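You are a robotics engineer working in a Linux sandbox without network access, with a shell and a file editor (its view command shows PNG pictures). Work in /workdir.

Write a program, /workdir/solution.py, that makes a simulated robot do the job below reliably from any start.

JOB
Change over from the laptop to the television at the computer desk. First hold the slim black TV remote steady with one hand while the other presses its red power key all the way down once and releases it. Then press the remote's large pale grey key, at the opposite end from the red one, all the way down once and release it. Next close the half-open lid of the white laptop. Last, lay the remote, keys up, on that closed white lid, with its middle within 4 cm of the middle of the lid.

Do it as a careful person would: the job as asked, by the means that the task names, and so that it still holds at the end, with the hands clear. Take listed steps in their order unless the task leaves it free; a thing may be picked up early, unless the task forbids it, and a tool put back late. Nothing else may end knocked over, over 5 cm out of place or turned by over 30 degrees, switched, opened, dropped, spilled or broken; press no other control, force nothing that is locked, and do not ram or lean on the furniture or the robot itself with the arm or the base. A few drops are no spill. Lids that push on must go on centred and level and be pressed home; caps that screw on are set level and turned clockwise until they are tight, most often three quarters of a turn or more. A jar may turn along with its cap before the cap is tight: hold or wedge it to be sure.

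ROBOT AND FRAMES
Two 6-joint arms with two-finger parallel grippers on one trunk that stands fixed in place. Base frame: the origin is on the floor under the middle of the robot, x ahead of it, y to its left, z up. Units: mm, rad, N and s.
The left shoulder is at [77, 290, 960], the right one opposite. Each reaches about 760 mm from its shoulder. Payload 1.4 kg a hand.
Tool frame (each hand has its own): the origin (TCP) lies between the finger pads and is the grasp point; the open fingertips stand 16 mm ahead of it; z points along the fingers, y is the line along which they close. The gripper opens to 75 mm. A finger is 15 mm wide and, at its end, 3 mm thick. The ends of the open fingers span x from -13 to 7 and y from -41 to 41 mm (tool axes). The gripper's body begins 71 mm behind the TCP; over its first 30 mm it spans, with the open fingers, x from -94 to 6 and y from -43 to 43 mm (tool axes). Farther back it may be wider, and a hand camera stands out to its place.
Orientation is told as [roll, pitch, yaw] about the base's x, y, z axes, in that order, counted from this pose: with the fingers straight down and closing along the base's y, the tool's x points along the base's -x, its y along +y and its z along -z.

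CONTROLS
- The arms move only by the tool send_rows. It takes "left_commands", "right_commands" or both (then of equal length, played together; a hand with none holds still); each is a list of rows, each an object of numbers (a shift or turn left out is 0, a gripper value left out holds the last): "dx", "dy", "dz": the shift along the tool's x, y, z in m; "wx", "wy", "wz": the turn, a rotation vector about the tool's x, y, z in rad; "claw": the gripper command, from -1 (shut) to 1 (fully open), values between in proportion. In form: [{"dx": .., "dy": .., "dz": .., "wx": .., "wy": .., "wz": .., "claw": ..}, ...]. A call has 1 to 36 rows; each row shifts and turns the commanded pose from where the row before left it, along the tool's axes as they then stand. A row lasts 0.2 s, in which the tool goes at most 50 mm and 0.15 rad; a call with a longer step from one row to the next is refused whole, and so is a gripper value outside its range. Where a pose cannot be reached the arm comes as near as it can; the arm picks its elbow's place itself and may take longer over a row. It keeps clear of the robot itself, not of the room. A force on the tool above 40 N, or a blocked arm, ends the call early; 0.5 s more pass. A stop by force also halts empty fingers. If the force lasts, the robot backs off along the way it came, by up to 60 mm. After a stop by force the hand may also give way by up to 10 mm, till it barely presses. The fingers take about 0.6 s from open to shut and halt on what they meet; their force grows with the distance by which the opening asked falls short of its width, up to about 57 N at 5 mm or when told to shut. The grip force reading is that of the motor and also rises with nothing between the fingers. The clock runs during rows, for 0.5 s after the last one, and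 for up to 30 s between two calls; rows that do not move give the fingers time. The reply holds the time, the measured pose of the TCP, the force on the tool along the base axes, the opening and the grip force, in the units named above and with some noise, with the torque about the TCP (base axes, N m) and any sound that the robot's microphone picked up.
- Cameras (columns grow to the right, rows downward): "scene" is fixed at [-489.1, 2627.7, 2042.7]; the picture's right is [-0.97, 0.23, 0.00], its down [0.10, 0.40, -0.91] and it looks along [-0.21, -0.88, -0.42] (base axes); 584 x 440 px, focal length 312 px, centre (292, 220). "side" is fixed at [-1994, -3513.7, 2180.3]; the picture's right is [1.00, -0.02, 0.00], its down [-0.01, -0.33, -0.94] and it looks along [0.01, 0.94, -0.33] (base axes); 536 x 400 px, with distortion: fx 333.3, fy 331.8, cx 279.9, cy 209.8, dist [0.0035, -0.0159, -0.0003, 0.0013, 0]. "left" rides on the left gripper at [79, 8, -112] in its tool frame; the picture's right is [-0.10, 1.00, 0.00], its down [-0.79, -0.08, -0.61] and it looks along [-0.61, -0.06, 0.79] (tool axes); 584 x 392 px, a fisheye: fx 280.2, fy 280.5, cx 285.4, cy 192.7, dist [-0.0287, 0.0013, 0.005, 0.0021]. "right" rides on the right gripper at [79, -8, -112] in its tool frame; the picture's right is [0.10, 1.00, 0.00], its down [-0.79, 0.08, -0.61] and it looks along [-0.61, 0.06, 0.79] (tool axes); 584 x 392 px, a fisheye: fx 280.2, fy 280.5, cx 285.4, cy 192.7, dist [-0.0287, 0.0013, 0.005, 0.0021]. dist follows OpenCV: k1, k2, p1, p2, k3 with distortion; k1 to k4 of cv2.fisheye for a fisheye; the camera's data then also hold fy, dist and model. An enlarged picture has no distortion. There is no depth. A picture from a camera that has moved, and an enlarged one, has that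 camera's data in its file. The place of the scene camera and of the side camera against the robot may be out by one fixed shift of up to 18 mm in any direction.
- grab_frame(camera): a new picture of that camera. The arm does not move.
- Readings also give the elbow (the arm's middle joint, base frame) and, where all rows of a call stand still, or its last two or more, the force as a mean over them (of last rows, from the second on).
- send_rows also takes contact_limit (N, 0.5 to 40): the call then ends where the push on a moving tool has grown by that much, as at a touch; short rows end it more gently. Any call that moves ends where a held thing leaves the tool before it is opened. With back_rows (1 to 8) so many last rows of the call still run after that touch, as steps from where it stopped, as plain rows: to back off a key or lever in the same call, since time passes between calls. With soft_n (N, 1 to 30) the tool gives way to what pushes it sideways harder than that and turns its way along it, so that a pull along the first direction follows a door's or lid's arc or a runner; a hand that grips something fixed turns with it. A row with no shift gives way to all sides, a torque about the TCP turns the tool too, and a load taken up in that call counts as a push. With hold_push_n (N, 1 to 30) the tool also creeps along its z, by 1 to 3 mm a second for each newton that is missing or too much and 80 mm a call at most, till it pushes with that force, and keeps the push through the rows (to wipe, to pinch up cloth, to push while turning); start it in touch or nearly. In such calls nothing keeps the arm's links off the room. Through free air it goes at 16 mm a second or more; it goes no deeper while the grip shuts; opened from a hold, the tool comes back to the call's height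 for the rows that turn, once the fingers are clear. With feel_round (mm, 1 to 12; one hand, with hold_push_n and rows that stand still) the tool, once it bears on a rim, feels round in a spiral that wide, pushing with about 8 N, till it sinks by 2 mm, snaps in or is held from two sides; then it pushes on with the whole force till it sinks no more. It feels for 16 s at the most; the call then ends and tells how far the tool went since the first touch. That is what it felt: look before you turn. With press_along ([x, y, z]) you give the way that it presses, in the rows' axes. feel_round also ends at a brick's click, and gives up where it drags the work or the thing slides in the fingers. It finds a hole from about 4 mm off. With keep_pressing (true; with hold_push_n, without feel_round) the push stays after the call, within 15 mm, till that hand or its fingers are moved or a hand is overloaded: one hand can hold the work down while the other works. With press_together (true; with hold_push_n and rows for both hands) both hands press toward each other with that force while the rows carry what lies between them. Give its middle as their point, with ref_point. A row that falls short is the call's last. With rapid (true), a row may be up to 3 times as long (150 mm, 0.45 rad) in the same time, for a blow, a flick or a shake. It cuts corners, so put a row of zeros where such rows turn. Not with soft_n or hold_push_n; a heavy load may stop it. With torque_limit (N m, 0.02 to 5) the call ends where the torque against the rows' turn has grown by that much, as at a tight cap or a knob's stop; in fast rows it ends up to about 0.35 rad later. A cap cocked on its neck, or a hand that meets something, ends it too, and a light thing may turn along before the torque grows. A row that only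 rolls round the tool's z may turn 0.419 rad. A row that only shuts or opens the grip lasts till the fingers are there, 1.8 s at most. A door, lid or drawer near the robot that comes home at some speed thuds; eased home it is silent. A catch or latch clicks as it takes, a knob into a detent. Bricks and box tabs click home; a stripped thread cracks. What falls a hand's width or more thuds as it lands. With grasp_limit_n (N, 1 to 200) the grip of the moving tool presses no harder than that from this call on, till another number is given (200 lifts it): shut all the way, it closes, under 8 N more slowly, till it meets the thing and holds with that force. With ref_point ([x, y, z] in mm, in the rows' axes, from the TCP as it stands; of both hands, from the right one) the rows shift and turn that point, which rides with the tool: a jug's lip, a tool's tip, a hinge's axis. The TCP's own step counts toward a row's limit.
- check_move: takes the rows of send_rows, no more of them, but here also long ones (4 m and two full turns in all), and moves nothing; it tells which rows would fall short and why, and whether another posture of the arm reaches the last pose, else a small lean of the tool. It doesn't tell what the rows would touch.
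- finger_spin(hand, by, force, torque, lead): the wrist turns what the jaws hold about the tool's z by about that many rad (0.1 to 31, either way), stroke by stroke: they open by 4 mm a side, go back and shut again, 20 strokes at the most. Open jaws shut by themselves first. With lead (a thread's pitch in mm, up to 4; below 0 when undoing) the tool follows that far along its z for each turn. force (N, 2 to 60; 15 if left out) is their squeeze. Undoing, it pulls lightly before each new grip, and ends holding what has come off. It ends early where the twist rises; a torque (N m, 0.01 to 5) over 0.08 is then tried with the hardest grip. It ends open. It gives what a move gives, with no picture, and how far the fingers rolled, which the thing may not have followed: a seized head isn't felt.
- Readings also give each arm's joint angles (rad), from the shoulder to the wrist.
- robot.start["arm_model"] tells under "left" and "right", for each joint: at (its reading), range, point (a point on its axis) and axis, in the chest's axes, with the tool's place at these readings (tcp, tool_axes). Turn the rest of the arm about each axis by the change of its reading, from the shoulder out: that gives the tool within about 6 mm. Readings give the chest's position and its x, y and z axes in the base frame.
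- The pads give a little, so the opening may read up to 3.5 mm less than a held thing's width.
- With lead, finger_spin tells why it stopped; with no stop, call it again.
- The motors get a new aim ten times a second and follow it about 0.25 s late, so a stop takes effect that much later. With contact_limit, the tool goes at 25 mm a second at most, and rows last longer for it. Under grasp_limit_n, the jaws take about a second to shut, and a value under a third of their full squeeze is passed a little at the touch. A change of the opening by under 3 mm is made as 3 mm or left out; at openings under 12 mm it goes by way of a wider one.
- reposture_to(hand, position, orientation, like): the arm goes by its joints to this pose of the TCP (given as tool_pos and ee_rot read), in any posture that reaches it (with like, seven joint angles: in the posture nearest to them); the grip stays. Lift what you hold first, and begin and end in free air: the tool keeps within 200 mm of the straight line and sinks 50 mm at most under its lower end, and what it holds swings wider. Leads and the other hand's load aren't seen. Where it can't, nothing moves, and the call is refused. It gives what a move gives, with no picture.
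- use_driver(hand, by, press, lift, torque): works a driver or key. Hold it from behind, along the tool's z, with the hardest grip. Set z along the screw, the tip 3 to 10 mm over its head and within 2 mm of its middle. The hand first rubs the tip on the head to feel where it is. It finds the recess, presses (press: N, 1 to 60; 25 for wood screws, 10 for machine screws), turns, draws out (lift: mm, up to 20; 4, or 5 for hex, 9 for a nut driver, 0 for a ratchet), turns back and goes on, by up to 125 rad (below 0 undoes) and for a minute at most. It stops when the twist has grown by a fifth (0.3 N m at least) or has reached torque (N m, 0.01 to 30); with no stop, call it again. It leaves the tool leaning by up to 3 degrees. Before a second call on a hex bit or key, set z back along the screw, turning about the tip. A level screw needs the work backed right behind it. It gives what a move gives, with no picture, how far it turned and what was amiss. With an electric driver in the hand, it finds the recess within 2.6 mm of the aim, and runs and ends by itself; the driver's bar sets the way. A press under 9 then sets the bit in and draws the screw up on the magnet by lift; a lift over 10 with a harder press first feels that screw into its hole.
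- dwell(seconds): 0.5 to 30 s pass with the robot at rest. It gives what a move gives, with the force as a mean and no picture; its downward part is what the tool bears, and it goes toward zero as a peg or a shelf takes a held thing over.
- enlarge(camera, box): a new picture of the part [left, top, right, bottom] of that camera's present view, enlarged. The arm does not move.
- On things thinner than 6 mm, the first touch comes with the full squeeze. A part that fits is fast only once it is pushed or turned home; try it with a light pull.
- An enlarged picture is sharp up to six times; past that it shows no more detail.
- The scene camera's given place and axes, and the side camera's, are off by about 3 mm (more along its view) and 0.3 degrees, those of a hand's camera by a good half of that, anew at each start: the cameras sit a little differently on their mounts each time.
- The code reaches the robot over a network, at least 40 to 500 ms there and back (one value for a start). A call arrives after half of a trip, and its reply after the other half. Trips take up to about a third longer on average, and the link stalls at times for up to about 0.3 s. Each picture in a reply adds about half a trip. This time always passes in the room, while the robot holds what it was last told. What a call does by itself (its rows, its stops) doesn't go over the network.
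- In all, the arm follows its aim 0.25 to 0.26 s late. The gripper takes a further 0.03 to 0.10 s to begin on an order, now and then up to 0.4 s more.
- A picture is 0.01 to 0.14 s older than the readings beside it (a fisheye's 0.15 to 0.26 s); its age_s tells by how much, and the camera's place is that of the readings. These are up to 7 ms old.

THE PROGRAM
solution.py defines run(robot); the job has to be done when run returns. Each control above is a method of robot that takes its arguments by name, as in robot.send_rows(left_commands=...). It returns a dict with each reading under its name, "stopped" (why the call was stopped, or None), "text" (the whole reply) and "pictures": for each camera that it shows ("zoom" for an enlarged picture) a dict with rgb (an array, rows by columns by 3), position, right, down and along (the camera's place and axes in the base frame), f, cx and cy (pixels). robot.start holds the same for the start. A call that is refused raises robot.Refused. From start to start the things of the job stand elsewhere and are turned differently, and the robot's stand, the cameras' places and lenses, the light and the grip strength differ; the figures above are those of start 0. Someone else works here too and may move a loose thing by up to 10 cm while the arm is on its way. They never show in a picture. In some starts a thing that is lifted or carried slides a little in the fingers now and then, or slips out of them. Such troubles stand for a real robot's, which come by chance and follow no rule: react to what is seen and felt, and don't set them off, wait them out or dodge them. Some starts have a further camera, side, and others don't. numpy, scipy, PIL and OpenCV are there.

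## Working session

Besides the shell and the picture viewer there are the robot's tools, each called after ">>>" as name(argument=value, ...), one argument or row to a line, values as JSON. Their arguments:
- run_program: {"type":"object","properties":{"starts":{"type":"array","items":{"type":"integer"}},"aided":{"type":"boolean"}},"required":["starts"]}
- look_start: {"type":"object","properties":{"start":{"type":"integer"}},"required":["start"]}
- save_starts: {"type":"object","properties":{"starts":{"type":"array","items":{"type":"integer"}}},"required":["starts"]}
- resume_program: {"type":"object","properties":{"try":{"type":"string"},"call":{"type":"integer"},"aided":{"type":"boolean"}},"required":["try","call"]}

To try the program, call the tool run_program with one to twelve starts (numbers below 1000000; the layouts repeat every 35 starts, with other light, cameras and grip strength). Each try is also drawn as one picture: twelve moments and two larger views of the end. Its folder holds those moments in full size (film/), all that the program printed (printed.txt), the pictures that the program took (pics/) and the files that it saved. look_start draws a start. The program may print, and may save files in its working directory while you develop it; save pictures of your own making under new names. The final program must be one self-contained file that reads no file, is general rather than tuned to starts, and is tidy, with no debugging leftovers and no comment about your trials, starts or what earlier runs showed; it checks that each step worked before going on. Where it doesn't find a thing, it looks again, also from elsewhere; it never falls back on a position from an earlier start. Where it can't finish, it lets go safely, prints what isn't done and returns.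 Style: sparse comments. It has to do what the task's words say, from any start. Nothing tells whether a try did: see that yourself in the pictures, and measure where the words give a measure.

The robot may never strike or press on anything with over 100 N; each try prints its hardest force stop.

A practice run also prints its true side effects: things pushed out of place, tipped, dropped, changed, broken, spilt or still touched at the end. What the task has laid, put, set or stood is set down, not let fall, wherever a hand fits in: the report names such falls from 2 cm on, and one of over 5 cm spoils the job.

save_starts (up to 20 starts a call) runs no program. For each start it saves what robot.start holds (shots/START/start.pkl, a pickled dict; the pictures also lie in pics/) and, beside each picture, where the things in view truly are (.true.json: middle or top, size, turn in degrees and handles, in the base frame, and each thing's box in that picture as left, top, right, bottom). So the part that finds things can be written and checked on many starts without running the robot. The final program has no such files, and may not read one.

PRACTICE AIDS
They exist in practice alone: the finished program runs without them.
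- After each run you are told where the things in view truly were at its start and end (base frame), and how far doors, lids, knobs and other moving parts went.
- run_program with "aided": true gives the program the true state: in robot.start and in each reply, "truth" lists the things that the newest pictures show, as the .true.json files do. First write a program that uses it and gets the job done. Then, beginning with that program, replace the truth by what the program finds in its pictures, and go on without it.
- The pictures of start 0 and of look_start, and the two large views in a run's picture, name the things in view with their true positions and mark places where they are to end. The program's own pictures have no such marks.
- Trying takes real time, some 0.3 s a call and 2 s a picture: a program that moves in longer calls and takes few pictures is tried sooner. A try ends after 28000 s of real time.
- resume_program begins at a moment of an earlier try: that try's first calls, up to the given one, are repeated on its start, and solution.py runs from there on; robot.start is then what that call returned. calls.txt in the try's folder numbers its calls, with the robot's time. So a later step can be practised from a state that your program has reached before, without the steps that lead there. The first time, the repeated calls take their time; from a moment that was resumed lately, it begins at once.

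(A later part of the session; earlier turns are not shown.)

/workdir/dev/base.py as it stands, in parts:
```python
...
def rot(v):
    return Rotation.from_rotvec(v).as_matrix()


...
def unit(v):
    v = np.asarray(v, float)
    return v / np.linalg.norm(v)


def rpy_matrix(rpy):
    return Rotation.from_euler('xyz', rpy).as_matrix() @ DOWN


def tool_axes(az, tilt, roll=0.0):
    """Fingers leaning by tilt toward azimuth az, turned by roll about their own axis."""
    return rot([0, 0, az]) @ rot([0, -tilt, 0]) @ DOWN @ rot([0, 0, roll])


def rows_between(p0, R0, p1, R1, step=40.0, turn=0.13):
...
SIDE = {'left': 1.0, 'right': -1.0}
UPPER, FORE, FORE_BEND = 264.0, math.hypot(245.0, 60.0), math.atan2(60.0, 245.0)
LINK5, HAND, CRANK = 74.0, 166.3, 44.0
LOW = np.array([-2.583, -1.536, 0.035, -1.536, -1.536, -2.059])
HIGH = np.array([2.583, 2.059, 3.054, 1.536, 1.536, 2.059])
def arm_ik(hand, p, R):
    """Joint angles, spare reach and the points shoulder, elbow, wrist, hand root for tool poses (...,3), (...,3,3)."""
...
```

>>> run_program(
  starts=[1],
)

```text
start 1: the program ran to its end; ended at 17 s after 8 calls; force stops 0; side effects: none; picture: runs/005_start1/film.png
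truly, at the start (base frame, mm): tv remote middle [341.0, -153.0, 751.0], turned 80.0 degrees; tv remote power key middle [286.0, -143.0, 760.0], slid to -0.0 (shut 0.0, open 2.0); tv remote source key middle [395.0, -163.0, 760.0], slid to -0.0 (shut 0.0, open 2.0); white laptop lid middle [518.0, 124.0, 823.0], turned to 44.7 degrees (shut 0.0, open 110.0); white laptop middle [497.0, 101.0, 745.0], turned -33.0 degrees; black bottle cap middle [422.0, -269.0, 981.0], turned -45.0 degrees; clear sports bottle middle [422.0, -269.0, 856.0], turned -45.0 degrees; grey mouse pad middle [306.0, -218.0, 741.0], turned -47.0 degrees; computer mouse middle [269.0, -269.0, 760.0], turned -45.0 degrees; monitor power key middle [537.0, -301.0, 806.0], slid to -0.0 (shut 0.0, open 2.0); black charger middle [497.0, -298.0, 756.0], turned -35.0 degrees; small grey cup middle [492.0, -421.0, 765.0], turned -45.0 degrees; tied charging lead middle [591.0, -308.0, 751.0], turned 41.0 degrees; monitor middle [740.0, -120.0, 943.0], turned -133.0 degrees
truly, at the end (base frame, mm): tv remote middle [341.0, -153.0, 751.0], turned 80.0 degrees; tv remote power key middle [286.0, -143.0, 760.0], slid to -0.0 (shut 0.0, open 2.0); tv remote source key middle [395.0, -163.0, 760.0], slid to -0.0 (shut 0.0, open 2.0); white laptop lid middle [518.0, 124.0, 823.0], turned to 44.7 degrees (shut 0.0, open 110.0); white laptop middle [497.0, 101.0, 745.0], turned -33.0 degrees; black bottle cap middle [422.0, -269.0, 981.0], turned -45.0 degrees; clear sports bottle middle [422.0, -269.0, 856.0], turned -45.0 degrees; grey mouse pad middle [306.0, -218.0, 741.0], turned -47.0 degrees; computer mouse middle [269.0, -269.0, 760.0], turned -45.0 degrees; monitor middle [740.0, -120.0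, 943.0], turned -133.0 degrees; monitor power key middle [537.0, -301.0, 806.0], slid to -0.0 (shut 0.0, open 2.0); black charger middle [497.0, -298.0, 756.0], turned -35.0 degrees; black vape middle [782.0, 98.0, 784.0], turned -55.0 degrees; earbud case middle [672.0, 304.0, 760.0], turned -115.0 degrees; small grey cup middle [492.0, -421.0, 765.0], turned -45.0 degrees; tied charging lead middle [591.0, -308.0, 751.0], turned 41.0 degrees
truly, parts that move: tv remote power key slides from 0 (shut) to 2 (open) mm: -0 at the start, -0 to -0 on the way, -0 at the end; tv remote source key slides from 0 (shut) to 2 (open) mm: -0 at the start, -0 to -0 on the way, -0 at the end; white laptop lid turns from 0 (shut) to 110 (open) degrees: 44.7 at the start, 44.7 to 44.7 on the way, 44.7 at the end; monitor power key slides from 0 (shut) to 2 (open) mm: -0 at the start, -0 to -0 on the way, -0 at the end
of: [1.92, -2.094]
chest position: [0.0, -0.1, 960.0]
chest axes: [[1.0, 0.0, 0.0], [0.0, 1.0, 0.0], [0.0, 0.0, 1.0]]
head pan, tilt: [-0.052, 0.929]
time: 6.8
left_tool_pos: [481.2, 91.1, 1076.2]
left_ee_rot: [1.298, -0.005, -2.073]
left_force: [0.1, 0.6, 1.5]
left_torque: [0.0, 0.1, -0.01]
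left_finger_gap: 74.9
left_finger_force: 0.0
left_joint angles: [0.579, -0.073, 0.0, 2.217, -0.298, 1.644, -1.545]
left_elbow: [60.0, 300.0, 1223.1]
right_tool_pos: [302.2, -143.4, 1008.3]
right_ee_rot: [-0.004, -0.007, 0.003]
right_force: [-0.7, -0.4, -1.1]
right_torque: [-0.04, -0.01, -0.03]
right_finger_gap: 74.9
right_finger_force: 0.0
right_joint angles: [0.504, 0.209, 0.0, 1.48, 1.449, 1.576, 0.501]
right_elbow: [126.0, -264.2, 1217.9]
left joints allow a turn about the tool's z of: [0.349, -3.665]
chest position: [0.0, -0.1, 960.0]
chest axes: [[1.0, 0.0, 0.0], [0.0, 1.0, 0.0], [0.0, 0.0, 1.0]]
head pan, tilt: [-0.052, 0.929]
time: 13.0
left_tool_pos: [478.8, 88.5, 1080.8]
left_ee_rot: [-1.297, -0.012, 1.068]
left_force: [0.6, -0.2, 2.0]
left_torque: [0.05, 0.05, 0.04]
left_finger_gap: 0.0
left_finger_force: 39.7
left_joint angles: [0.311, -0.065, 0.0, 2.185, -0.269, 1.391, 1.506]
left_elbow: [62.9, 298.9, 1223.1]
right_tool_pos: [302.2, -143.3, 1008.3]
right_ee_rot: [-0.004, -0.007, 0.003]
right_force: [0.8, 0.1, 0.5]
right_torque: [0.01, 0.04, 0.02]
right_finger_gap: 74.9
right_finger_force: 0.1
right_joint angles: [0.504, 0.209, 0.0, 1.48, 1.449, 1.576, 0.501]
right_elbow: [126.0, -264.2, 1217.9]
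left joints allow a turn about the tool's z of: [3.491, -0.524]
chest position: [0.0, -0.1, 960.0]
chest axes: [[1.0, 0.0, 0.0], [0.0, 1.0, 0.0], [0.0, 0.0, 1.0]]
head pan, tilt: [-0.052, 0.929]
time: 16.6
left_tool_pos: [480.0, 91.8, 1070.2]
left_ee_rot: [-0.064, -1.285, -0.433]
left_force: [0.5, 1.2, -2.4]
left_torque: [-0.08, -0.01, -0.03]
left_finger_gap: 0.0
left_finger_force: 39.2
left_joint angles: [0.44, -0.066, 0.0, 2.049, -0.126, 1.511, 0.002]
left_elbow: [62.1, 298.8, 1223.1]
right_tool_pos: [302.2, -143.3, 1008.3]
right_ee_rot: [-0.004, -0.007, 0.003]
right_force: [-0.1, 0.2, -0.3]
right_torque: [-0.01, 0.03, -0.03]
right_finger_gap: 74.9
right_finger_force: 0.0
right_joint angles: [0.504, 0.209, 0.0, 1.48, 1.449, 1.576, 0.501]
right_elbow: [126.0, -264.2, 1217.9]
left joints allow a turn about the tool's z of: [1.92, -2.094]
chest position: [0.0, -0.1, 960.0]
chest axes: [[1.0, 0.0, 0.0], [0.0, 1.0, 0.0], [0.0, 0.0, 1.0]]
head pan, tilt: [-0.052, 0.929]
```

```bash
cd /workdir; cat > t.py <<'E'
exec(open('dev/base.py').read())
import pickle
L=pickle.load(open('runs/005_start1/log.pkl','rb'))
ims=[]
for k,(r,P) in enumerate(L):
    z=P['zoom'];p=np.array(r['left_tool_pos']);R=rpy_matrix(r['left_ee_rot'])
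    # resample on tool plane through the axis
    s=1.6
    a,b=np.meshgrid(np.arange(-260,40,1/s),np.arange(-130,130,1/s))
    if k in(0,3): X=np.stack([0*a-30,b,a],-1)
    else: X=np.stack([b,0*a,a],-1)
    W=p+X@R.T-z['position']
    u=z['cx']+z['f']*(W@z['right'])/(W@z['along']);v=z['cy']+z['f']*(W@z['down'])/(W@z['along'])
    im=cv2.remap(z['rgb'][:,:,::-1],u.astype('f4'),v.astype('f4'),cv2.INTER_CUBIC)
    im=(255*(im/255.)**0.55).astype('u1')
    for g in range(-250,40,50): cv2.line(im,(int((g+260)*s),0),(int((g+260)*s),999),(0,255,0),1)
    for g in range(-100,130,50): cv2.line(im,(0,int((g+130)*s)),(999,int((g+130)*s)),(0,255,0),1)
    ims.append(im)
cv2.imwrite('tmp/a.png',np.vstack([np.hstack(ims[:2]),np.hstack(ims[2:])]))
E
python3 t.py
```

```text
(no output)
```

View /workdir/tmp/a.png

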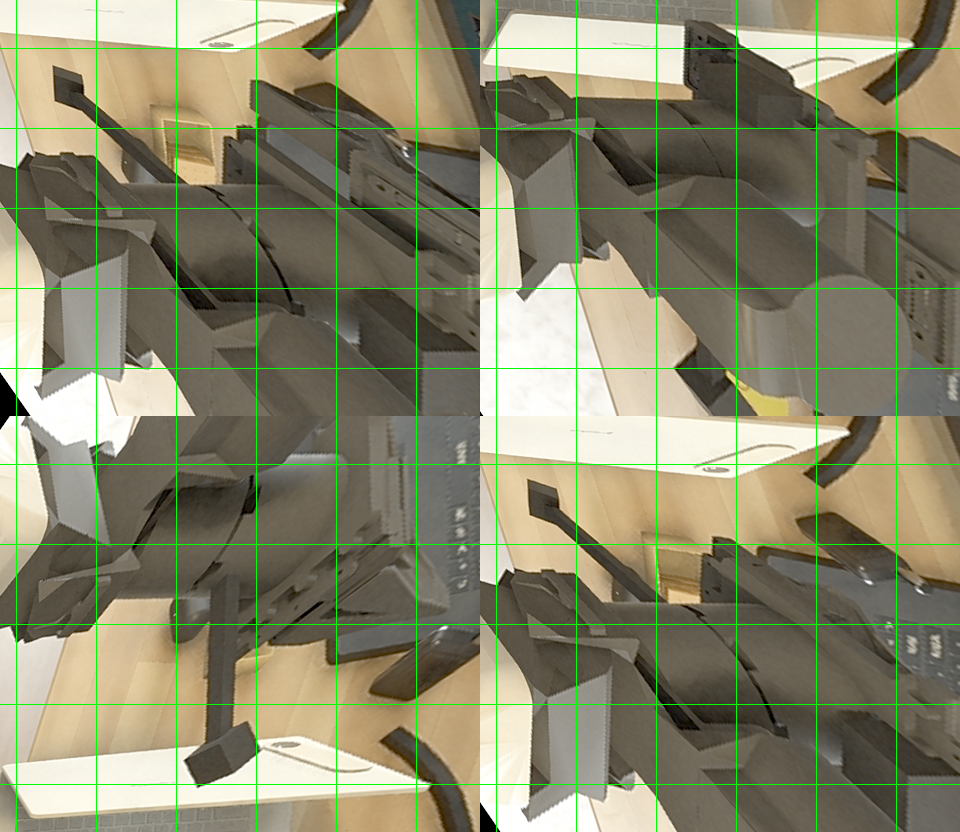

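```bash
cd /workdir; cat > dev/e2.py <<'E'
import pickle,time
def run(robot):
    np.set_printoptions(precision=3,suppress=True,linewidth=200)
    log=[]
    r=robot.start
    def pose(r,h): return np.array(r[h+'_tool_pos']),rpy_matrix(r[h+'_ee_rot'])
    sc=r['pictures']['scene']
    def snap():
        c=np.array(r['left_tool_pos'])-rpy_matrix(r['left_ee_rot'])[:,2]*130-sc['position']
        u=sc['cx']+sc['f']*c@sc['right']/(c@sc['along']);v=sc['cy']+sc['f']*c@sc['down']/(c@sc['along'])
        z=robot.enlarge(camera='scene',box=[int(u-36),int(v-36),int(u+36),int(v+36)]);log.append((r,z['pictures']))
    for az,tilt,roll,claw in [(0,0.2,0,1),(0,0.2,1.57,1),(0,0.2,-1.57,-1),(0,0.2,0,-1)]:
        p,R=pose(r,'left')
        rows=rows_between(p,R,np.array([400,400,1000.]),tool_axes(az+.0,tilt,roll))
        rows[0]['claw']=claw
        r=robot.send_rows(left_commands=rows+[{}])
        snap()
    pickle.dump(log,open('log.pkl','wb'))
E
cat dev/base.py dev/e2.py > solution.py
```

```text
(no output)
```

>>> run_program(
  starts=[7],
)

```text
start 7: the program ran to its end; ended at 16 s after 8 calls; force stops 0; side effects: none; picture: runs/006_start7/film.png
truly, at the start (base frame, mm): tv remote middle [533.0, -132.0, 751.0], turned 85.0 degrees; badge press middle [-3980.0, -110.0, 895.0], turned 90.0 degrees; tv remote power key middle [477.0, -128.0, 760.0], slid to -0.0 (shut 0.0, open 2.0); white laptop lid middle [593.0, 203.0, 823.0], turned to 44.7 degrees (shut 0.0, open 110.0); white laptop middle [571.0, 224.0, 745.0], turned -125.0 degrees
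truly, at the end (base frame, mm): tv remote middle [533.0, -132.0, 751.0], turned 85.0 degrees; badge press middle [-3980.0, -110.0, 895.0], turned 90.0 degrees; tv remote power key middle [477.0, -128.0, 760.0], slid to -0.0 (shut 0.0, open 2.0); white laptop lid middle [593.0, 203.0, 823.0], turned to 44.7 degrees (shut 0.0, open 110.0); white laptop middle [571.0, 224.0, 745.0], turned -125.0 degrees; earbud case middle [560.0, 490.0, 760.0], turned -70.0 degrees; cracker middle [614.0, 500.0, 765.0], turned -74.0 degrees; cracker tray middle [613.0, 505.0, 752.0], turned -78.0 degrees; cracker middle [589.0, 617.0, 754.0], turned -78.0 degrees; yellow cracker pack middle [579.0, 663.0, 756.0], turned -78.0 degrees; black vape middle [784.0, 422.0, 784.0], turned -10.0 degrees
truly, parts that move: tv remote power key slides from 0 (shut) to 2 (open) mm: -0 at the start, -0 to -0 on the way, -0 at the end; white laptop lid turns from 0 (shut) to 110 (open) degrees: 44.7 at the start, 44.7 to 44.7 on the way, 44.7 at the end
```

```bash
cd /workdir; cat > t.py <<'E'
exec(open('dev/base.py').read())
import pickle
L=pickle.load(open('runs/006_start7/log.pkl','rb'))
ims=[]
for k,(r,P) in enumerate(L):
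    z=P['zoom'];p=np.array(r['left_tool_pos']);R=rpy_matrix(r['left_ee_rot'])
    s=1.6
    b,a=np.meshgrid(np.arange(-130,130,1/s),np.arange(-310,50,1/s))
    if k in(0,3): X=np.stack([b,0*a,a],-1)
    else: X=np.stack([0*a-30,b,a],-1)
    W=p+X@R.T-z['position']
    u=z['cx']+z['f']*(W@z['right'])/(W@z['along']);v=z['cy']+z['f']*(W@z['down'])/(W@z['along'])
    im=cv2.remap(z['rgb'][:,:,::-1],u.astype('f4'),v.astype('f4'),cv2.INTER_CUBIC)
    im=(255*(im/255.)**0.6).astype('u1')
    for g in range(-100,130,50): cv2.line(im,(int((g+130)*s),0),(int((g+130)*s),999),(0,255,0) if g else (0,0,255),1)
    for g in range(-300,50,50): cv2.line(im,(0,int((g+310)*s)),(999,int((g+310)*s)),(0,255,0) if g else (0,0,255),1)
    ims.append(im)
cv2.imwrite('tmp/a.png',np.hstack(ims))
E
python3 t.py
```

```text
(no output)
```

View /workdir/tmp/a.png

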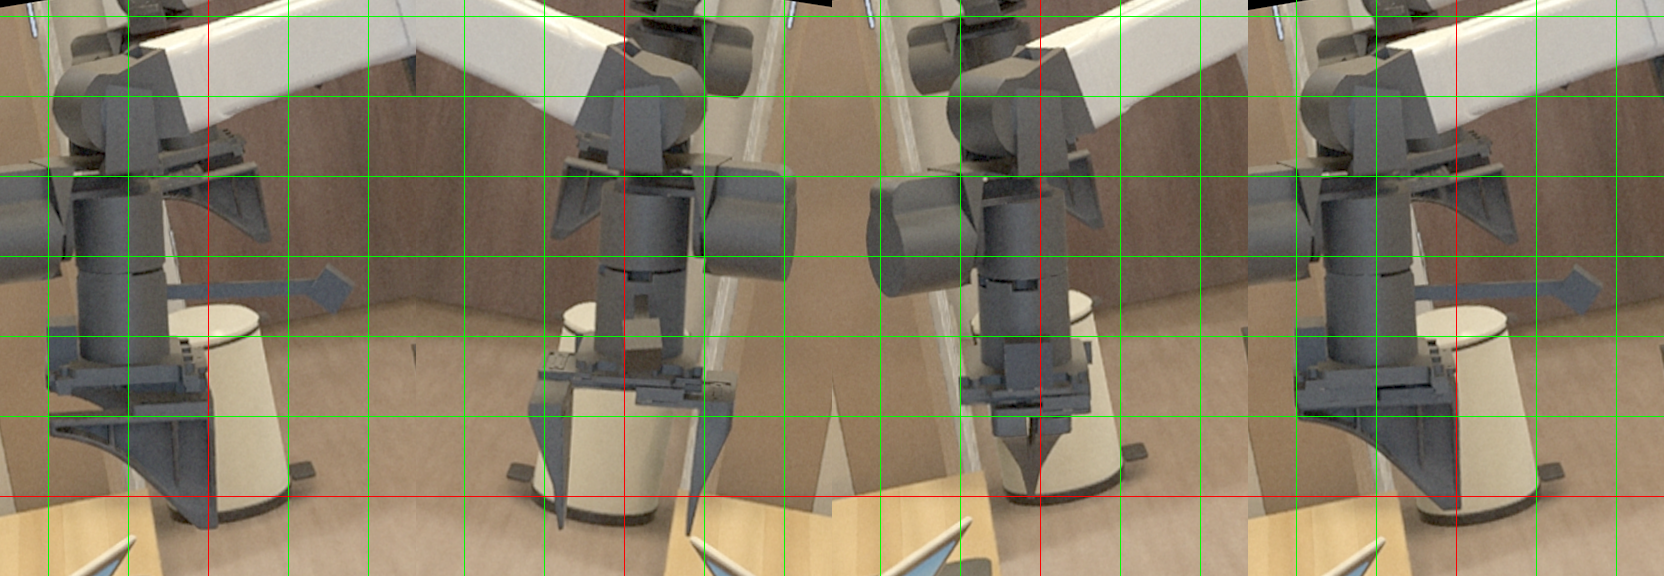

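```bash
cd /workdir; cat >> dev/base.py <<'E'


def hand_balls(hand, gap):
    """Balls (x, y, z, radius) in the tool frame that cover the hand; the first two are the fingertips."""
    g = gap / 2
    finger = [(-2, 2, 3, 6), (-10, 4, -14, 12), (-12, 9, -36, 16), (-38, 9, -38, 16), (-64, 11, -47, 14),
              (-88, 11, -51, 13), (-12, 12, -64, 15), (-50, 12, -64, 15), (-86, 12, -66, 15)]
    balls = [(x, s * (g + y), z, r) for x, y, z, r in finger for s in (1, -1)]
    balls += [(x, y, -73, 21) for x in (-18, -50, -82) for y in (-22, 22)]
    balls += [(-88, 0, -96, 16), (-44, 0, -105, 31), (-44, 0, -135, 31), (-44, 0, -166, 32)]
    balls += [(79, 8 * SIDE[hand], -122, 19), (50, 5 * SIDE[hand], -128, 9), (25, 0, -128, 9), (0, 0, -128, 9)]
    return np.array(balls, float)


def arm_balls(hand, p, R, gap):
    """Ball centres (...,n,3), their radii and the joints' margin (rad, below 0 where out of reach)."""
    q, spare, pts = arm_ik(hand, p, R)
    shoulder, elbow, wrist, root = (pts[..., i, :] for i in range(4))
    own = hand_balls(hand, gap)
    centres = p[..., None, :] + np.einsum('...ij,nj->...ni', R, own[:, :3])
    side = np.stack([-np.sin(q[..., 0]), np.cos(q[..., 0]), 0 * spare], -1)
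    motor = root + 62.0 * np.cross((root - wrist) / LINK5, side)
    links = [motor, (wrist + root) / 2] + [wrist + t * (elbow - wrist) for t in np.linspace(0, 1, 7)]
    links += [elbow + t * (shoulder - elbow) for t in (0.25, 0.5, 0.75)]
    radii = np.r_[own[:, 3], 43.0, 33.0, [37.0] * (len(links) - 2)]
    margin = np.minimum(np.minimum(q - LOW, HIGH - q).min(-1), spare / 100.0)
    return np.concatenate([centres, np.stack(links, -2)], -2), radii, margin
E
cat > dev/layouts.py <<'E'
import json,pickle,numpy as np
def truth(i):
    T={}
    for c in ['scene','left','right']:
        for t in json.load(open(f'/workdir/shots/{i%35}/pics/000_{c}.true.json'))['things']: T[t['name']]=t
    return T
def desk(i):
    """pad centre, desk yaw"""
    T=truth(i)
    if i%35 in (1,8,22,26): return np.array([306.,-218]),np.radians(-45)
    if i%35 in (14,16,20,27): return np.array([377.,-289]),np.radians(-45)
    b=T['badge press']['centre']
    return np.array([621+b[0]+4030,-238+b[1]+210.]),0.0
def to_base(i,xy):
    c,a=desk(i);R=np.array([[np.cos(a),-np.sin(a)],[np.sin(a),np.cos(a)]])
    return c+np.array(xy)@R.T
def to_desk(i,xy):
    c,a=desk(i);R=np.array([[np.cos(a),-np.sin(a)],[np.sin(a),np.cos(a)]])
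    return (np.array(xy)-c)@R
E
cat > t.py <<'E'
exec(open('dev/layouts.py').read())
import cv2
tiles=[]
for i in range(35):
    T=truth(i)
    im=np.full((400,330,3),255,'u1')
    def px(p): 
        p=np.array(p,float).reshape(-1,2); return np.c_[165-p[:,1]*0.36,370-p[:,0]*0.4*0.9].astype('i4')
    def rect(c,yaw,sx,sy):
        a=np.radians(yaw);R=np.array([[np.cos(a),-np.sin(a)],[np.sin(a),np.cos(a)]])
        return np.array(c[:2])+np.array([[1,1],[1,-1],[-1,-1],[-1,1]])*[sx/2,sy/2]@R.T
    c,a=desk(i)
    cv2.fillPoly(im,[px(to_base(i,[[-235,-420],[-235,1100],[420,1100],[420,-420]]))],(190,220,245))
    cv2.fillPoly(im,[px(rect(c,np.degrees(a)-3,440,275))],(150,150,150))
    cv2.fillPoly(im,[px(rect(to_base(i,[9,-62]),np.degrees(a),60,100))],(30,30,30))
    cv2.circle(im,tuple(px(to_base(i,[117,46]))[0].tolist()),13,(255,100,0),-1)
    r=T['tv remote'];cv2.fillPoly(im,[px(rect(r['centre'],r['yaw'],40,150))],(0,0,0))
    y=np.radians(r['yaw']);cv2.circle(im,tuple(px(np.array(r['centre'][:2])+56*np.array([-np.sin(y),np.cos(y)]))[0].tolist()),3,(0,0,255),-1)
    l=T['white laptop'];cv2.polylines(im,[px(rect(l['centre'],l['yaw'],312,205))],True,(0,120,0),1)
    lid=T['white laptop lid'];cv2.fillPoly(im,[px(rect((np.array(lid['handles'][0])+lid['pivot'])/2,l['yaw'],312,143))],(120,220,120))
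    cv2.polylines(im,[px(rect(lid['handles'][0],l['yaw'],312,4))],True,(0,60,0),2)
    for s in (1,-1): cv2.circle(im,tuple(px([60,300*s])[0].tolist()),6,(0,0,200),-1)
    cv2.circle(im,tuple(px([60,300])[0].tolist()),int(620*.36),(0,0,200),1)
    cv2.putText(im,str(i),(150,385),0,0.6,(0,0,0),2)
    tiles.append(im[60:])
    print(i,np.round(to_desk(i,r['centre'][:2])),round(r['yaw']-np.degrees(a)),np.round(to_desk(i,l['centre'][:2])),end=' | ')
cv2.imwrite('tmp/a.png',cv2.resize(np.vstack([np.hstack(tiles[k:k+7]) for k in range(0,35,7)]),None,fx=.75,fy=.75,interpolation=cv2.INTER_AREA))
E
python3 t.py
```

```text
0 [-162.   88.] 53 [-136.  332.] | 1 [-21.  71.] 125 [-91. 361.] | 2 [-13.  74.] 56 [-81. 359.] | 3 [-109.   82.] 102 [-92. 337.] | 4 [-139.   11.] 60 [-88. 371.] | 5 [-64.  66.] 106 [-68. 427.] | 6 [-33.  92.] 94 [-101.  350.] | 7 [-138.    6.] 85 [-100.  362.] | 8 [-100.   86.] 63 [-112.  383.] | 9 [-110.  -29.] 36 [-109.  284.] | 10 [-121.   56.] 138 [-95. 346.] | 11 [-73.  81.] 96 [-78. 337.] | 12 [-101.   77.] 116 [-98. 319.] | 13 [-74.  59.] 16 [-40. 325.] | 14 [-55.  61.] 117 [-77. 383.] | 15 [-127.   70.] 133 [-134.  380.] | 16 [-54.  57.] 110 [-82. 335.] | 17 [-131.  -15.] 116 [-85. 360.] | 18 [-108.   51.] 94 [-137.  334.] | 19 [-122.   93.] 88 [-13. 371.] | 20 [-136.   71.] 119 [-79. 363.] | 21 [-73.  59.] 88 [-112.  341.] | 22 [-55.  48.] 90 [-118.  343.] | 23 [-76.  93.] 61 [-62. 353.] | 24 [-113.   53.] 100 [-98. 341.] | 25 [-121.   33.] 122 [-117.  364.] | 26 [-93.  73.] 90 [-76. 402.] | 27 [-127.  121.] 92 [-91. 372.] | 28 [-69.  75.] 123 [-90. 345.] | 29 [-153.  121.] 85 [-90. 372.] | 30 [-81.  86.] 92 [-71. 345.] | 31 [-107.   98.] 94 [-105.  377.] | 32 [-132.   57.] 70 [-109.  342.] | 33 [-91.  26.] 27 [-70. 343.] | 34 [-114.   78.] 47 [-29.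 341.] | 
```

View /workdir/tmp/a.png

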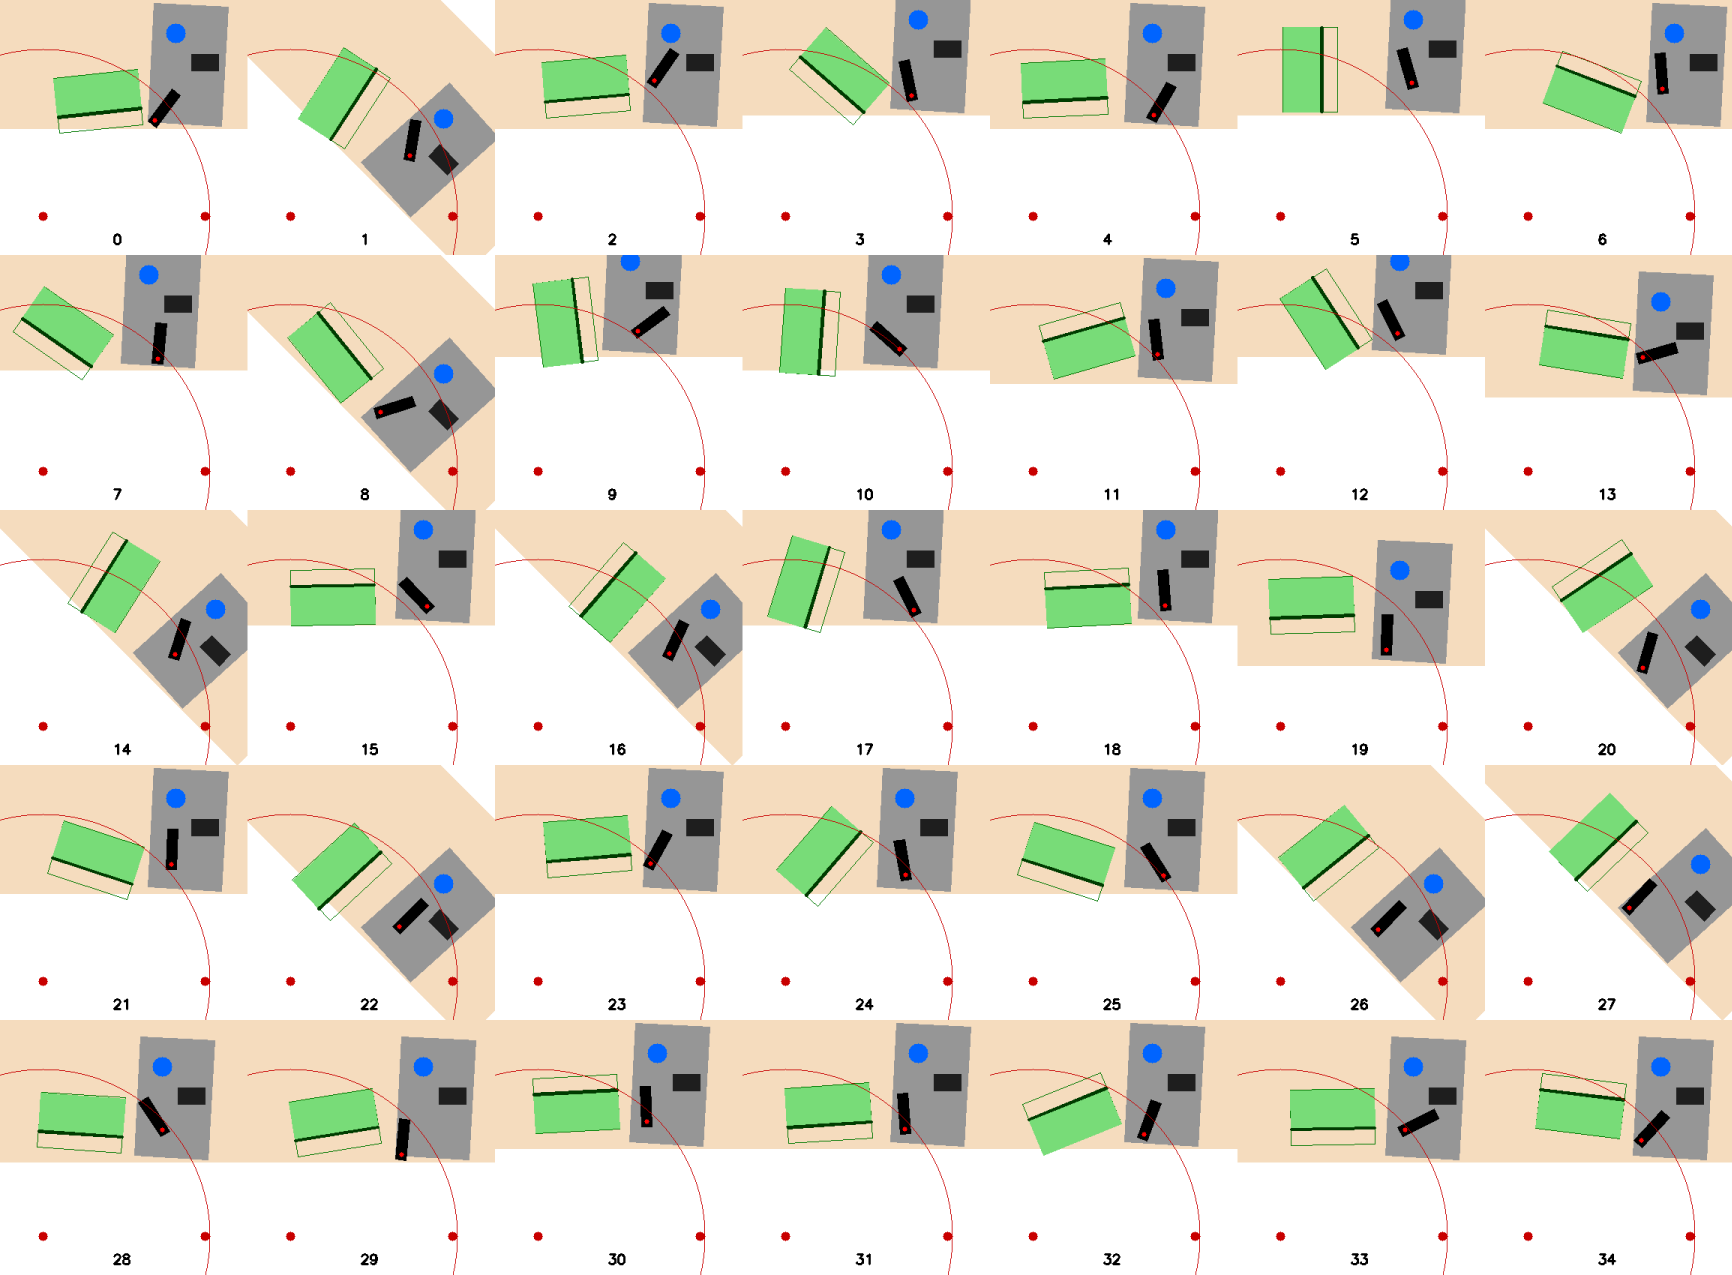

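```bash
cd /workdir; cat > study.py <<'E'
exec(open('dev/base.py').read());exec(open('dev/layouts.py').read())
import itertools,sys
np.set_printoptions(precision=0,suppress=True,linewidth=200)
def box_d(P,c,A,h):
    q=np.abs((P-c)@A)-h
    return np.linalg.norm(np.maximum(q,0),axis=-1)+np.minimum(q.max(-1),0)
def world(i):
    T=truth(i);l=T['white laptop'];lid=T['white laptop lid']
    Rl=rot([0,0,np.radians(l['yaw'])]);B=[(np.array(l['centre']),Rl,np.array([156,102.5,5]))]
    pv=np.array(lid['pivot']);hd=np.array(lid['handles'][0]);e=unit(hd-pv);ax=Rl[:,0]
    B.append(((pv+hd)/2,np.c_[ax,e,np.cross(ax,e)],np.array([156,103,4])))
    c,a=desk(i);Rd=rot([0,0,a])
    B.append((np.r_[to_base(i,[9,-62]),760],Rd,np.array([30,50,18])))
    B.append((np.r_[to_base(i,[117,46]),874],Rd,np.array([36,36,132])))
    return B
def clear(B,C,r):
    d=np.min([box_d(C,*b) for b in B],0)-r
    return d.min(-1),(C[...,18:,2]-r[18:]-742).min(-1),(C[...,2:18,2]-r[2:18]-742).min(-1)
PR=[(a,t,ro) for a in np.radians(np.arange(-110,31,20)) for t in np.radians([10,20,30,38,45,52]) for ro in np.radians(np.arange(-120,121,30)) ]
RP=np.array([tool_axes(*x) for x in PR])
def best(i,B,c,az):
    u=np.array([np.cos(az),np.sin(az),0])
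    H=[(s,t) for s in (25,40,55) for t in (-35,-25,-15,0,15,30)]
    Rh=np.array([tool_axes(az,-np.radians(t)) for s,t in H]);ph=np.array([np.r_[c,748]+s*u for s,t in H])-Rh[:,:,2]*10
    Ch,rh,mh=arm_balls('right',ph,Rh,70);ch,dh,_=clear(B,Ch,rh)
    Ch,rh,mh=arm_balls('right',ph,Rh,40)
    sh=np.minimum(np.minimum(ch,mh*200),dh*1.5)
    key=np.r_[c,763]-56*u
    pp=key-RP[:,:,2]*6
    Cp,rp,mp=arm_balls('left',pp,RP,0);cp,dp,df=clear(B,Cp,rp)
    camv=pp+RP@np.array([79,8,-112.])-key;el=np.degrees(np.arcsin(camv[:,2]/np.linalg.norm(camv,axis=1)))
    sp=np.minimum(np.minimum(np.minimum(cp,mp*200),dp),(el-10)*1.5)
    ih=np.where(sh>0)[0];ip=np.argsort(-sp)[:40];ip=ip[sp[ip]>0]
    if not len(ih) or not len(ip): return (-99,)
    D=np.linalg.norm(Ch[ih][:,None,:,None]-Cp[ip][None,:,None],axis=-1)-rh[:,None]-rp
    D=D.min((2,3));S=np.minimum(np.minimum(sh[ih][:,None],sp[ip][None]),D)
    a,b=np.unravel_index(S.argmax(),S.shape)
    return (round(S[a,b]),H[ih[a]],np.degrees(PR[ip[b]]),np.array([ch[ih[a]],mh[ih[a]]*100,cp[ip[b]],mp[ip[b]]*100,dp[ip[b]],el[ip[b]],D[a,b]]))
for i in range(35):
    B=world(i);r=truth(i)['tv remote']
    b0=best(i,B,np.array(r['centre'][:2]),np.radians(r['yaw']-90))
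    res=[]
    c,a=desk(i)
    for dx in (-170,-140,-100):
        for dy in (-30,10,50,90):
            for az in (-130,-110,-90,-70,-50,-30):
                if dx-75*abs(np.cos(np.radians(az)-a))<-230: continue
                b=best(i,B,to_base(i,[dx,dy]),np.radians(az));res.append((b[0],(dx,dy,az),b[1:]))
    res.sort(key=lambda x:-x[0])
    print(i,'inplace',b0[0],'| moved',*res[0][:2],*res[0][2],flush=True)
E
time python3 study.py
```

```text
0 inplace 40 | moved 53 (-170, -30, -70) (55, 15) [-70.  30.  90.] [53. 57. 53. 28. 57. 48. 53.]
1 inplace -20 | moved 44 (-140, 90, -30) (40, 15) [-50.  20.  90.] [ 56.  84. 107.  83.  67.  53.  44.]
2 inplace -3 | moved 53 (-170, -30, -70) (55, 15) [-70.  30.  90.] [53. 57. 81. 28. 57. 48. 53.]
3 inplace 18 | moved 46 (-170, -30, -70) (40, 15) [-70.  38.  90.] [53. 33. 74. 23. 49. 44. 59.]
4 inplace 19 | moved 53 (-170, 10, -90) (55, 15) [-50.  20. -90.] [89. 54. 53. 39. 67. 49. 61.]
5 inplace 21 | moved 50 (-170, 50, -90) (40, 15) [-50.  30. -90.] [ 89.  53. 119.  34.  57.  44.  58.]
6 inplace 0 | moved 40 (-170, -30, -90) (25, 15) [-70.  45.  90.] [89. 77. 44. 32. 40. 39. 56.]
7 inplace 18 | moved 50 (-170, -30, -90) (40, 15) [-50.  30. -90.] [89. 48. 58. 46. 57. 44. 58.]
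8 inplace 13 | moved 46 (-140, 90, -30) (40, 15) [-70.  30.  90.] [46. 84. 76. 50. 57. 48. 56.]
9 inplace -99 | moved 50 (-170, -30, -90) (40, 15) [-50.  30. -90.] [89. 38. 67. 31. 57. 44. 58.]
10 inplace 21 | moved 59 (-170, 10, -90) (55, 15) [-50.  20. -90.] [ 89.  42. 100.  30.  67.  49.  61.]
11 inplace 14 | moved 53 (-170, -30, -70) (55, 15) [-70.  30.  90.] [53. 57. 92. 28. 57. 48. 53.]
12 inplace 18 | moved 40 (-170, -30, -110) (40, 15) [-50.  45.  90.] [114.  22.  67.  23.  40.  39.  42.]
13 inplace 19 | moved 53 (-170, -30, -70) (55, 15) [-70.  30.  90.] [53. 72. 76. 35. 57. 48. 53.]
14 inplace 13 | moved 56 (-140, 90, -30) (40, 15) [-50.  30.  90.] [ 56.  67. 133.  77.  57.  48.  56.]
15 inplace 25 | moved 46 (-170, -30, -70) (40, 15) [-70.  38.  90.] [53. 33. 88. 23. 49. 44. 59.]
16 inplace 13 | moved 56 (-140, 90, -30) (40, 15) [-50.  30.  90.] [ 56.  67. 112.  77.  57.  48.  56.]
17 inplace 26 | moved 59 (-170, 10, -90) (55, 15) [-50.  20. -90.] [ 89.  42. 114.  30.  67.  49.  61.]
18 inplace 9 | moved 45 (-170, 10, -70) (40, 15) [-30.  38.  90.] [45. 40. 48. 25. 49. 44. 45.]
19 inplace 19 | moved 59 (-170, -30, -110) (55, 15) [-70.  20. -90.] [119.  35.  85.  43.  67.  49.  61.]
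20 inplace 56 | moved 56 (-140, 90, -30) (40, 15) [-50.  30.  90.] [ 56.  67. 159.  77.  57.  48.  56.]
21 inplace 11 | moved 53 (-170, -30, -70) (55, 15) [-70.  30.  90.] [53. 57. 73. 28. 57. 48. 53.]
22 inplace 4 | moved 44 (-140, 90, -30) (40, 15) [-50.  20.  90.] [ 56.  84. 123.  83.  67.  53.  44.]
23 inplace 11 | moved 53 (-170, -30, -70) (55, 15) [-70.  30.  90.] [53. 57. 80. 28. 57. 48. 53.]
24 inplace 25 | moved 59 (-170, 10, -90) (55, 15) [-50.  20. -90.] [89. 54. 74. 39. 67. 49. 61.]
25 inplace 25 | moved 50 (-170, -30, -110) (55, 15) [-50.  30. -90.] [119.  28.  60.  36.  57.  44.  65.]
26 inplace 17 | moved 44 (-140, 90, -30) (40, 15) [-50.  20.  90.] [ 56.  84. 176.  83.  67.  53.  44.]
27 inplace 48 | moved 56 (-140, 90, -30) (40, 15) [-50.  30.  90.] [ 56.  67. 150.  77.  57.  48.  56.]
28 inplace 23 | moved 56 (-170, -30, -90) (55, 15) [-50.  20. -90.] [90. 67. 63. 46. 67. 49. 56.]
29 inplace 40 | moved 55 (-170, 10, -90) (55, 15) [-50.  20. -90.] [89. 70. 56. 38. 67. 49. 55.]
30 inplace 6 | moved 50 (-170, -30, -90) (40, 15) [-70.  30. -90.] [89. 61. 57. 25. 57. 44. 57.]
31 inplace 24 | moved 53 (-170, -30, -70) (55, 15) [-70.  30.  90.] [53. 57. 97. 28. 57. 48. 53.]
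32 inplace 24 | moved 50 (-170, -30, -70) (40, 15) [-50.  30. -90.] [53. 66. 53. 54. 57. 44. 56.]
33 inplace 16 | moved 53 (-170, -30, -70) (55, 15) [-70.  30.  90.] [53. 72. 68. 35. 57. 48. 53.]
34 inplace 31 | moved 53 (-170, -30, -70) (55, 15) [-70.  30.  90.] [53. 72. 95. 35. 57. 48. 53.]
real	1m21.394s
user	1m15.959s
sys	0m4.957s
```

```bash
cd /workdir; df -h . | tail -1; cat >> dev/base.py <<'E'


def arm_fk(hand, q):
    az, q2, q3, q4, swing, roll = (q[..., i, None] for i in range(6))
    zero = np.zeros_like(az)
    out = np.concatenate([np.cos(az), np.sin(az), zero], -1)
    n = np.concatenate([-np.sin(az), np.cos(az), zero], -1)
    up = np.array([0.0, 0.0, 1.0])
    fore, dip = q2 + q3 - FORE_BEND, q2 + q3 + q4 - np.pi / 2
    d = np.cos(dip) * out - np.sin(dip) * up
    root = (np.array([60.0, 300.0 * SIDE[hand], 960.0]) + LINK5 * d
            + (20.0 + UPPER * np.sin(q2) + FORE * np.sin(fore)) * out + (UPPER * np.cos(q2) + FORE * np.cos(fore)) * up)
    z = np.cos(swing) * d + np.sin(swing) * n
    x0 = np.cross(n, d)
    x = np.cos(roll) * x0 + np.sin(roll) * np.cross(z, x0)
    return root + HAND * z + CRANK * x, np.stack([x, np.cross(z, x), z], -1)


def box_distance(points, box):
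    centre, axes, half = box
    q = np.abs((points - centre) @ axes) - half
    return np.linalg.norm(np.maximum(q, 0), axis=-1) + np.minimum(q.max(-1), 0)
E
cat > dev/log.py <<'E'

import pickle as _pk
class Logger:
    def __init__(s, robot):
        s.r = robot; s.Refused = robot.Refused; s.start = robot.start; s.log = []; s.n = 0
        s.add('start', {}, robot.start)
    def add(s, name, kw, r):
        d = {k: v for k, v in r.items() if k != 'pictures'}
        d['pics'] = {c: {k: v for k, v in p.items() if k != 'rgb'} for c, p in (r.get('pictures') or {}).items()}
        s.log.append((name, kw, d))
    def note(s, tag, **kw):
        s.log.append(('note', tag, kw))
    def __getattr__(s, name):
        f = getattr(s.r, name)
        def g(**kw):
            r = f(**kw); s.add(name, kw, r); return r
        return g
    def save(s):
        _pk.dump(s.log, open('log.pkl', 'wb'))
_run = run
def run(robot):
    lg = Logger(robot)
    try:
        _run(lg)
    finally:
        lg.save()
E
cat > dev/ld.py <<'E'
import pickle,glob,cv2,numpy as np,os
def load(d):
    if not os.path.isdir(d): d=glob.glob(f'/workdir/runs/{d}*')[0]
    L=pickle.load(open(d+'/log.pkl','rb'))
    F=sorted(glob.glob(d+'/pics/*.png'),key=lambda f:int(os.path.basename(f).split('_')[0]))
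    first=[f for f in F if os.path.basename(f).startswith('000_')];F=[f for f in F if f not in first]
    for n,kw,r in L:
        if n=='note': continue
        for c,p in r['pics'].items():
            f=[x for x in first if c in os.path.basename(x)][0] if n=='start' else F.pop(0)
            assert c in os.path.basename(f),(c,f)
            p['file']=f
    return L
def pic(p):
    p=dict(p);p['rgb']=cv2.imread(p['file'])[:,:,::-1].copy();return p
E
cat > dev/e3.py <<'E'
def tworld(T):
    l=T['white laptop'];lid=T['white laptop lid']
    Rl=rot([0,0,np.radians(l['yaw'])]);B=[(np.array(l['centre']),Rl,np.array([156,102.5,5]))]
    pv=np.array(lid['pivot']);hd=np.array(lid['handles'][0]);e=unit(hd-pv);ax=Rl[:,0]
    B.append(((pv+hd)/2,np.c_[ax,e,np.cross(ax,e)],np.array([156,103,4])))
    if 'clear sports bottle' in T: b=T['clear sports bottle']['centre'][:2]
    else:
        b=T['badge press']['centre'];b=[738+b[0]+4030,-192+b[1]+210]
    B.append((np.r_[b,874],np.eye(3),np.array([36,36,132])))
    B.append((np.array([500,0,740]),np.eye(3),np.array([500,900,25])))
    B.append((np.array([0,0,900]),np.eye(3),np.array([110,330,600])))
    return B
def run(robot):
    rng=np.random.default_rng(int(robot.start['left_tool_pos'][0]*10))
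    r=robot.start;T={t['name']:t for t in r['truth']};B=tworld(T)
    rem=np.array(T['tv remote']['centre'])+[0,0,9]
    def pose(h): return np.array(r[h+'_tool_pos']),rpy_matrix(r[h+'_ee_rot'])
    cmd={h:pose(h) for h in SIDE}
    def clear(h,p,R):
        C,rad,m=arm_balls(h,p,R,75)
        o='left' if h=='right' else 'right'
        Co,ro,_=arm_balls(o,*pose(o),75)
        d=np.min([(box_distance(C[...,:-3,:],b)-rad[:-3]).min(-1) for b in B],0)
        d2=(np.linalg.norm(C[...,:,None,:]-Co,axis=-1)-rad[:,None]-ro).min((-1,-2))
        return np.minimum(np.minimum(d,d2),m*400)
    def go(h,p,R,claw=None):
        nonlocal r
        q0=arm_ik(h,*cmd[h])[0];q1=arm_ik(h,p,R)[0]
        n=max(2,int(np.abs(q1-q0).max()/0.05))
        P,Rs=arm_fk(h,q0+np.linspace(0,1,n+1)[:,None]*(q1-q0))
        if clear(h,P[1:],Rs[1:]).min()<22: return False
        rows=sum([rows_between(P[i],Rs[i],P[i+1],Rs[i+1],48,.145) for i in range(n)],[])+[{}]
        if claw is not None: rows[0]['claw']=claw
        for i in range(0,len(rows),36): r=robot.send_rows(**{h+'_commands':rows[i:i+36]})
        cmd[h]=(P[-1],Rs[-1]);robot.note('cmd',hand=h,p=P[-1],R=Rs[-1])
        if r['stopped']: print('STOP',r['stopped'])
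        return True
    home={'left':(np.array([290,230,1070.]),tool_axes(-0.3,0.3)),'right':(np.array([290,-190,1070.]),tool_axes(0.2,0.3))}
    for h in SIDE:
        print(h,'home',go(h,*home[h],claw=-1))
    for h in SIDE: robot.grab_frame(camera=h)
    for h in ['right','left']:
        k=0
        for t in range(3000):
            R=tool_axes(rng.uniform(-1.2,0.6),rng.uniform(-0.2,0.8),rng.uniform(-1.6,1.6))
            p=rem+rng.normal(0,15,3)-R[:,2]*rng.uniform(50,170)-R[:,0]*rng.uniform(-10,40)
            if clear(h,p,R)<35 or not go(h,p,R,claw=1 if k%2 else -1): continue
            cam=p+R@np.array([79,8*SIDE[h],-112.])
            A=R@np.array([[-0.1*SIDE[h],1,0],[-0.79,-0.08*SIDE[h],-0.61],[-0.61,-0.06*SIDE[h],0.79]]).T
            c=(rem-cam)@A;th=np.arctan2(np.hypot(c[0],c[1]),c[2]);uv=np.array([285.4,192.7])+280*th*unit(c[:2])
            s=int(min(190,280*105/np.linalg.norm(c)));u=int(np.clip(uv[0],s,584-s));v=int(np.clip(uv[1],s,392-s))
            robot.enlarge(camera=h,box=[u-s,v-s,u+s,v+s])
            k+=1
            if k==5: break
        print(h,k,'home',go(h,*home[h]))
E
cat dev/base.py dev/e3.py dev/log.py > solution.py
cat > t.py <<'E'
exec(open('dev/base.py').read())
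q=np.array([[.3,.5,1.2,.7,.4,-1.1]]);p,R=arm_fk('left',q);print(arm_ik('left',p,R)[0])
E
python3 t.py
```

```text
/dev/vda        252G  1.6G   80G   2% /
[[ 0.3  0.5  1.2  0.7  0.4 -1.1]]
```

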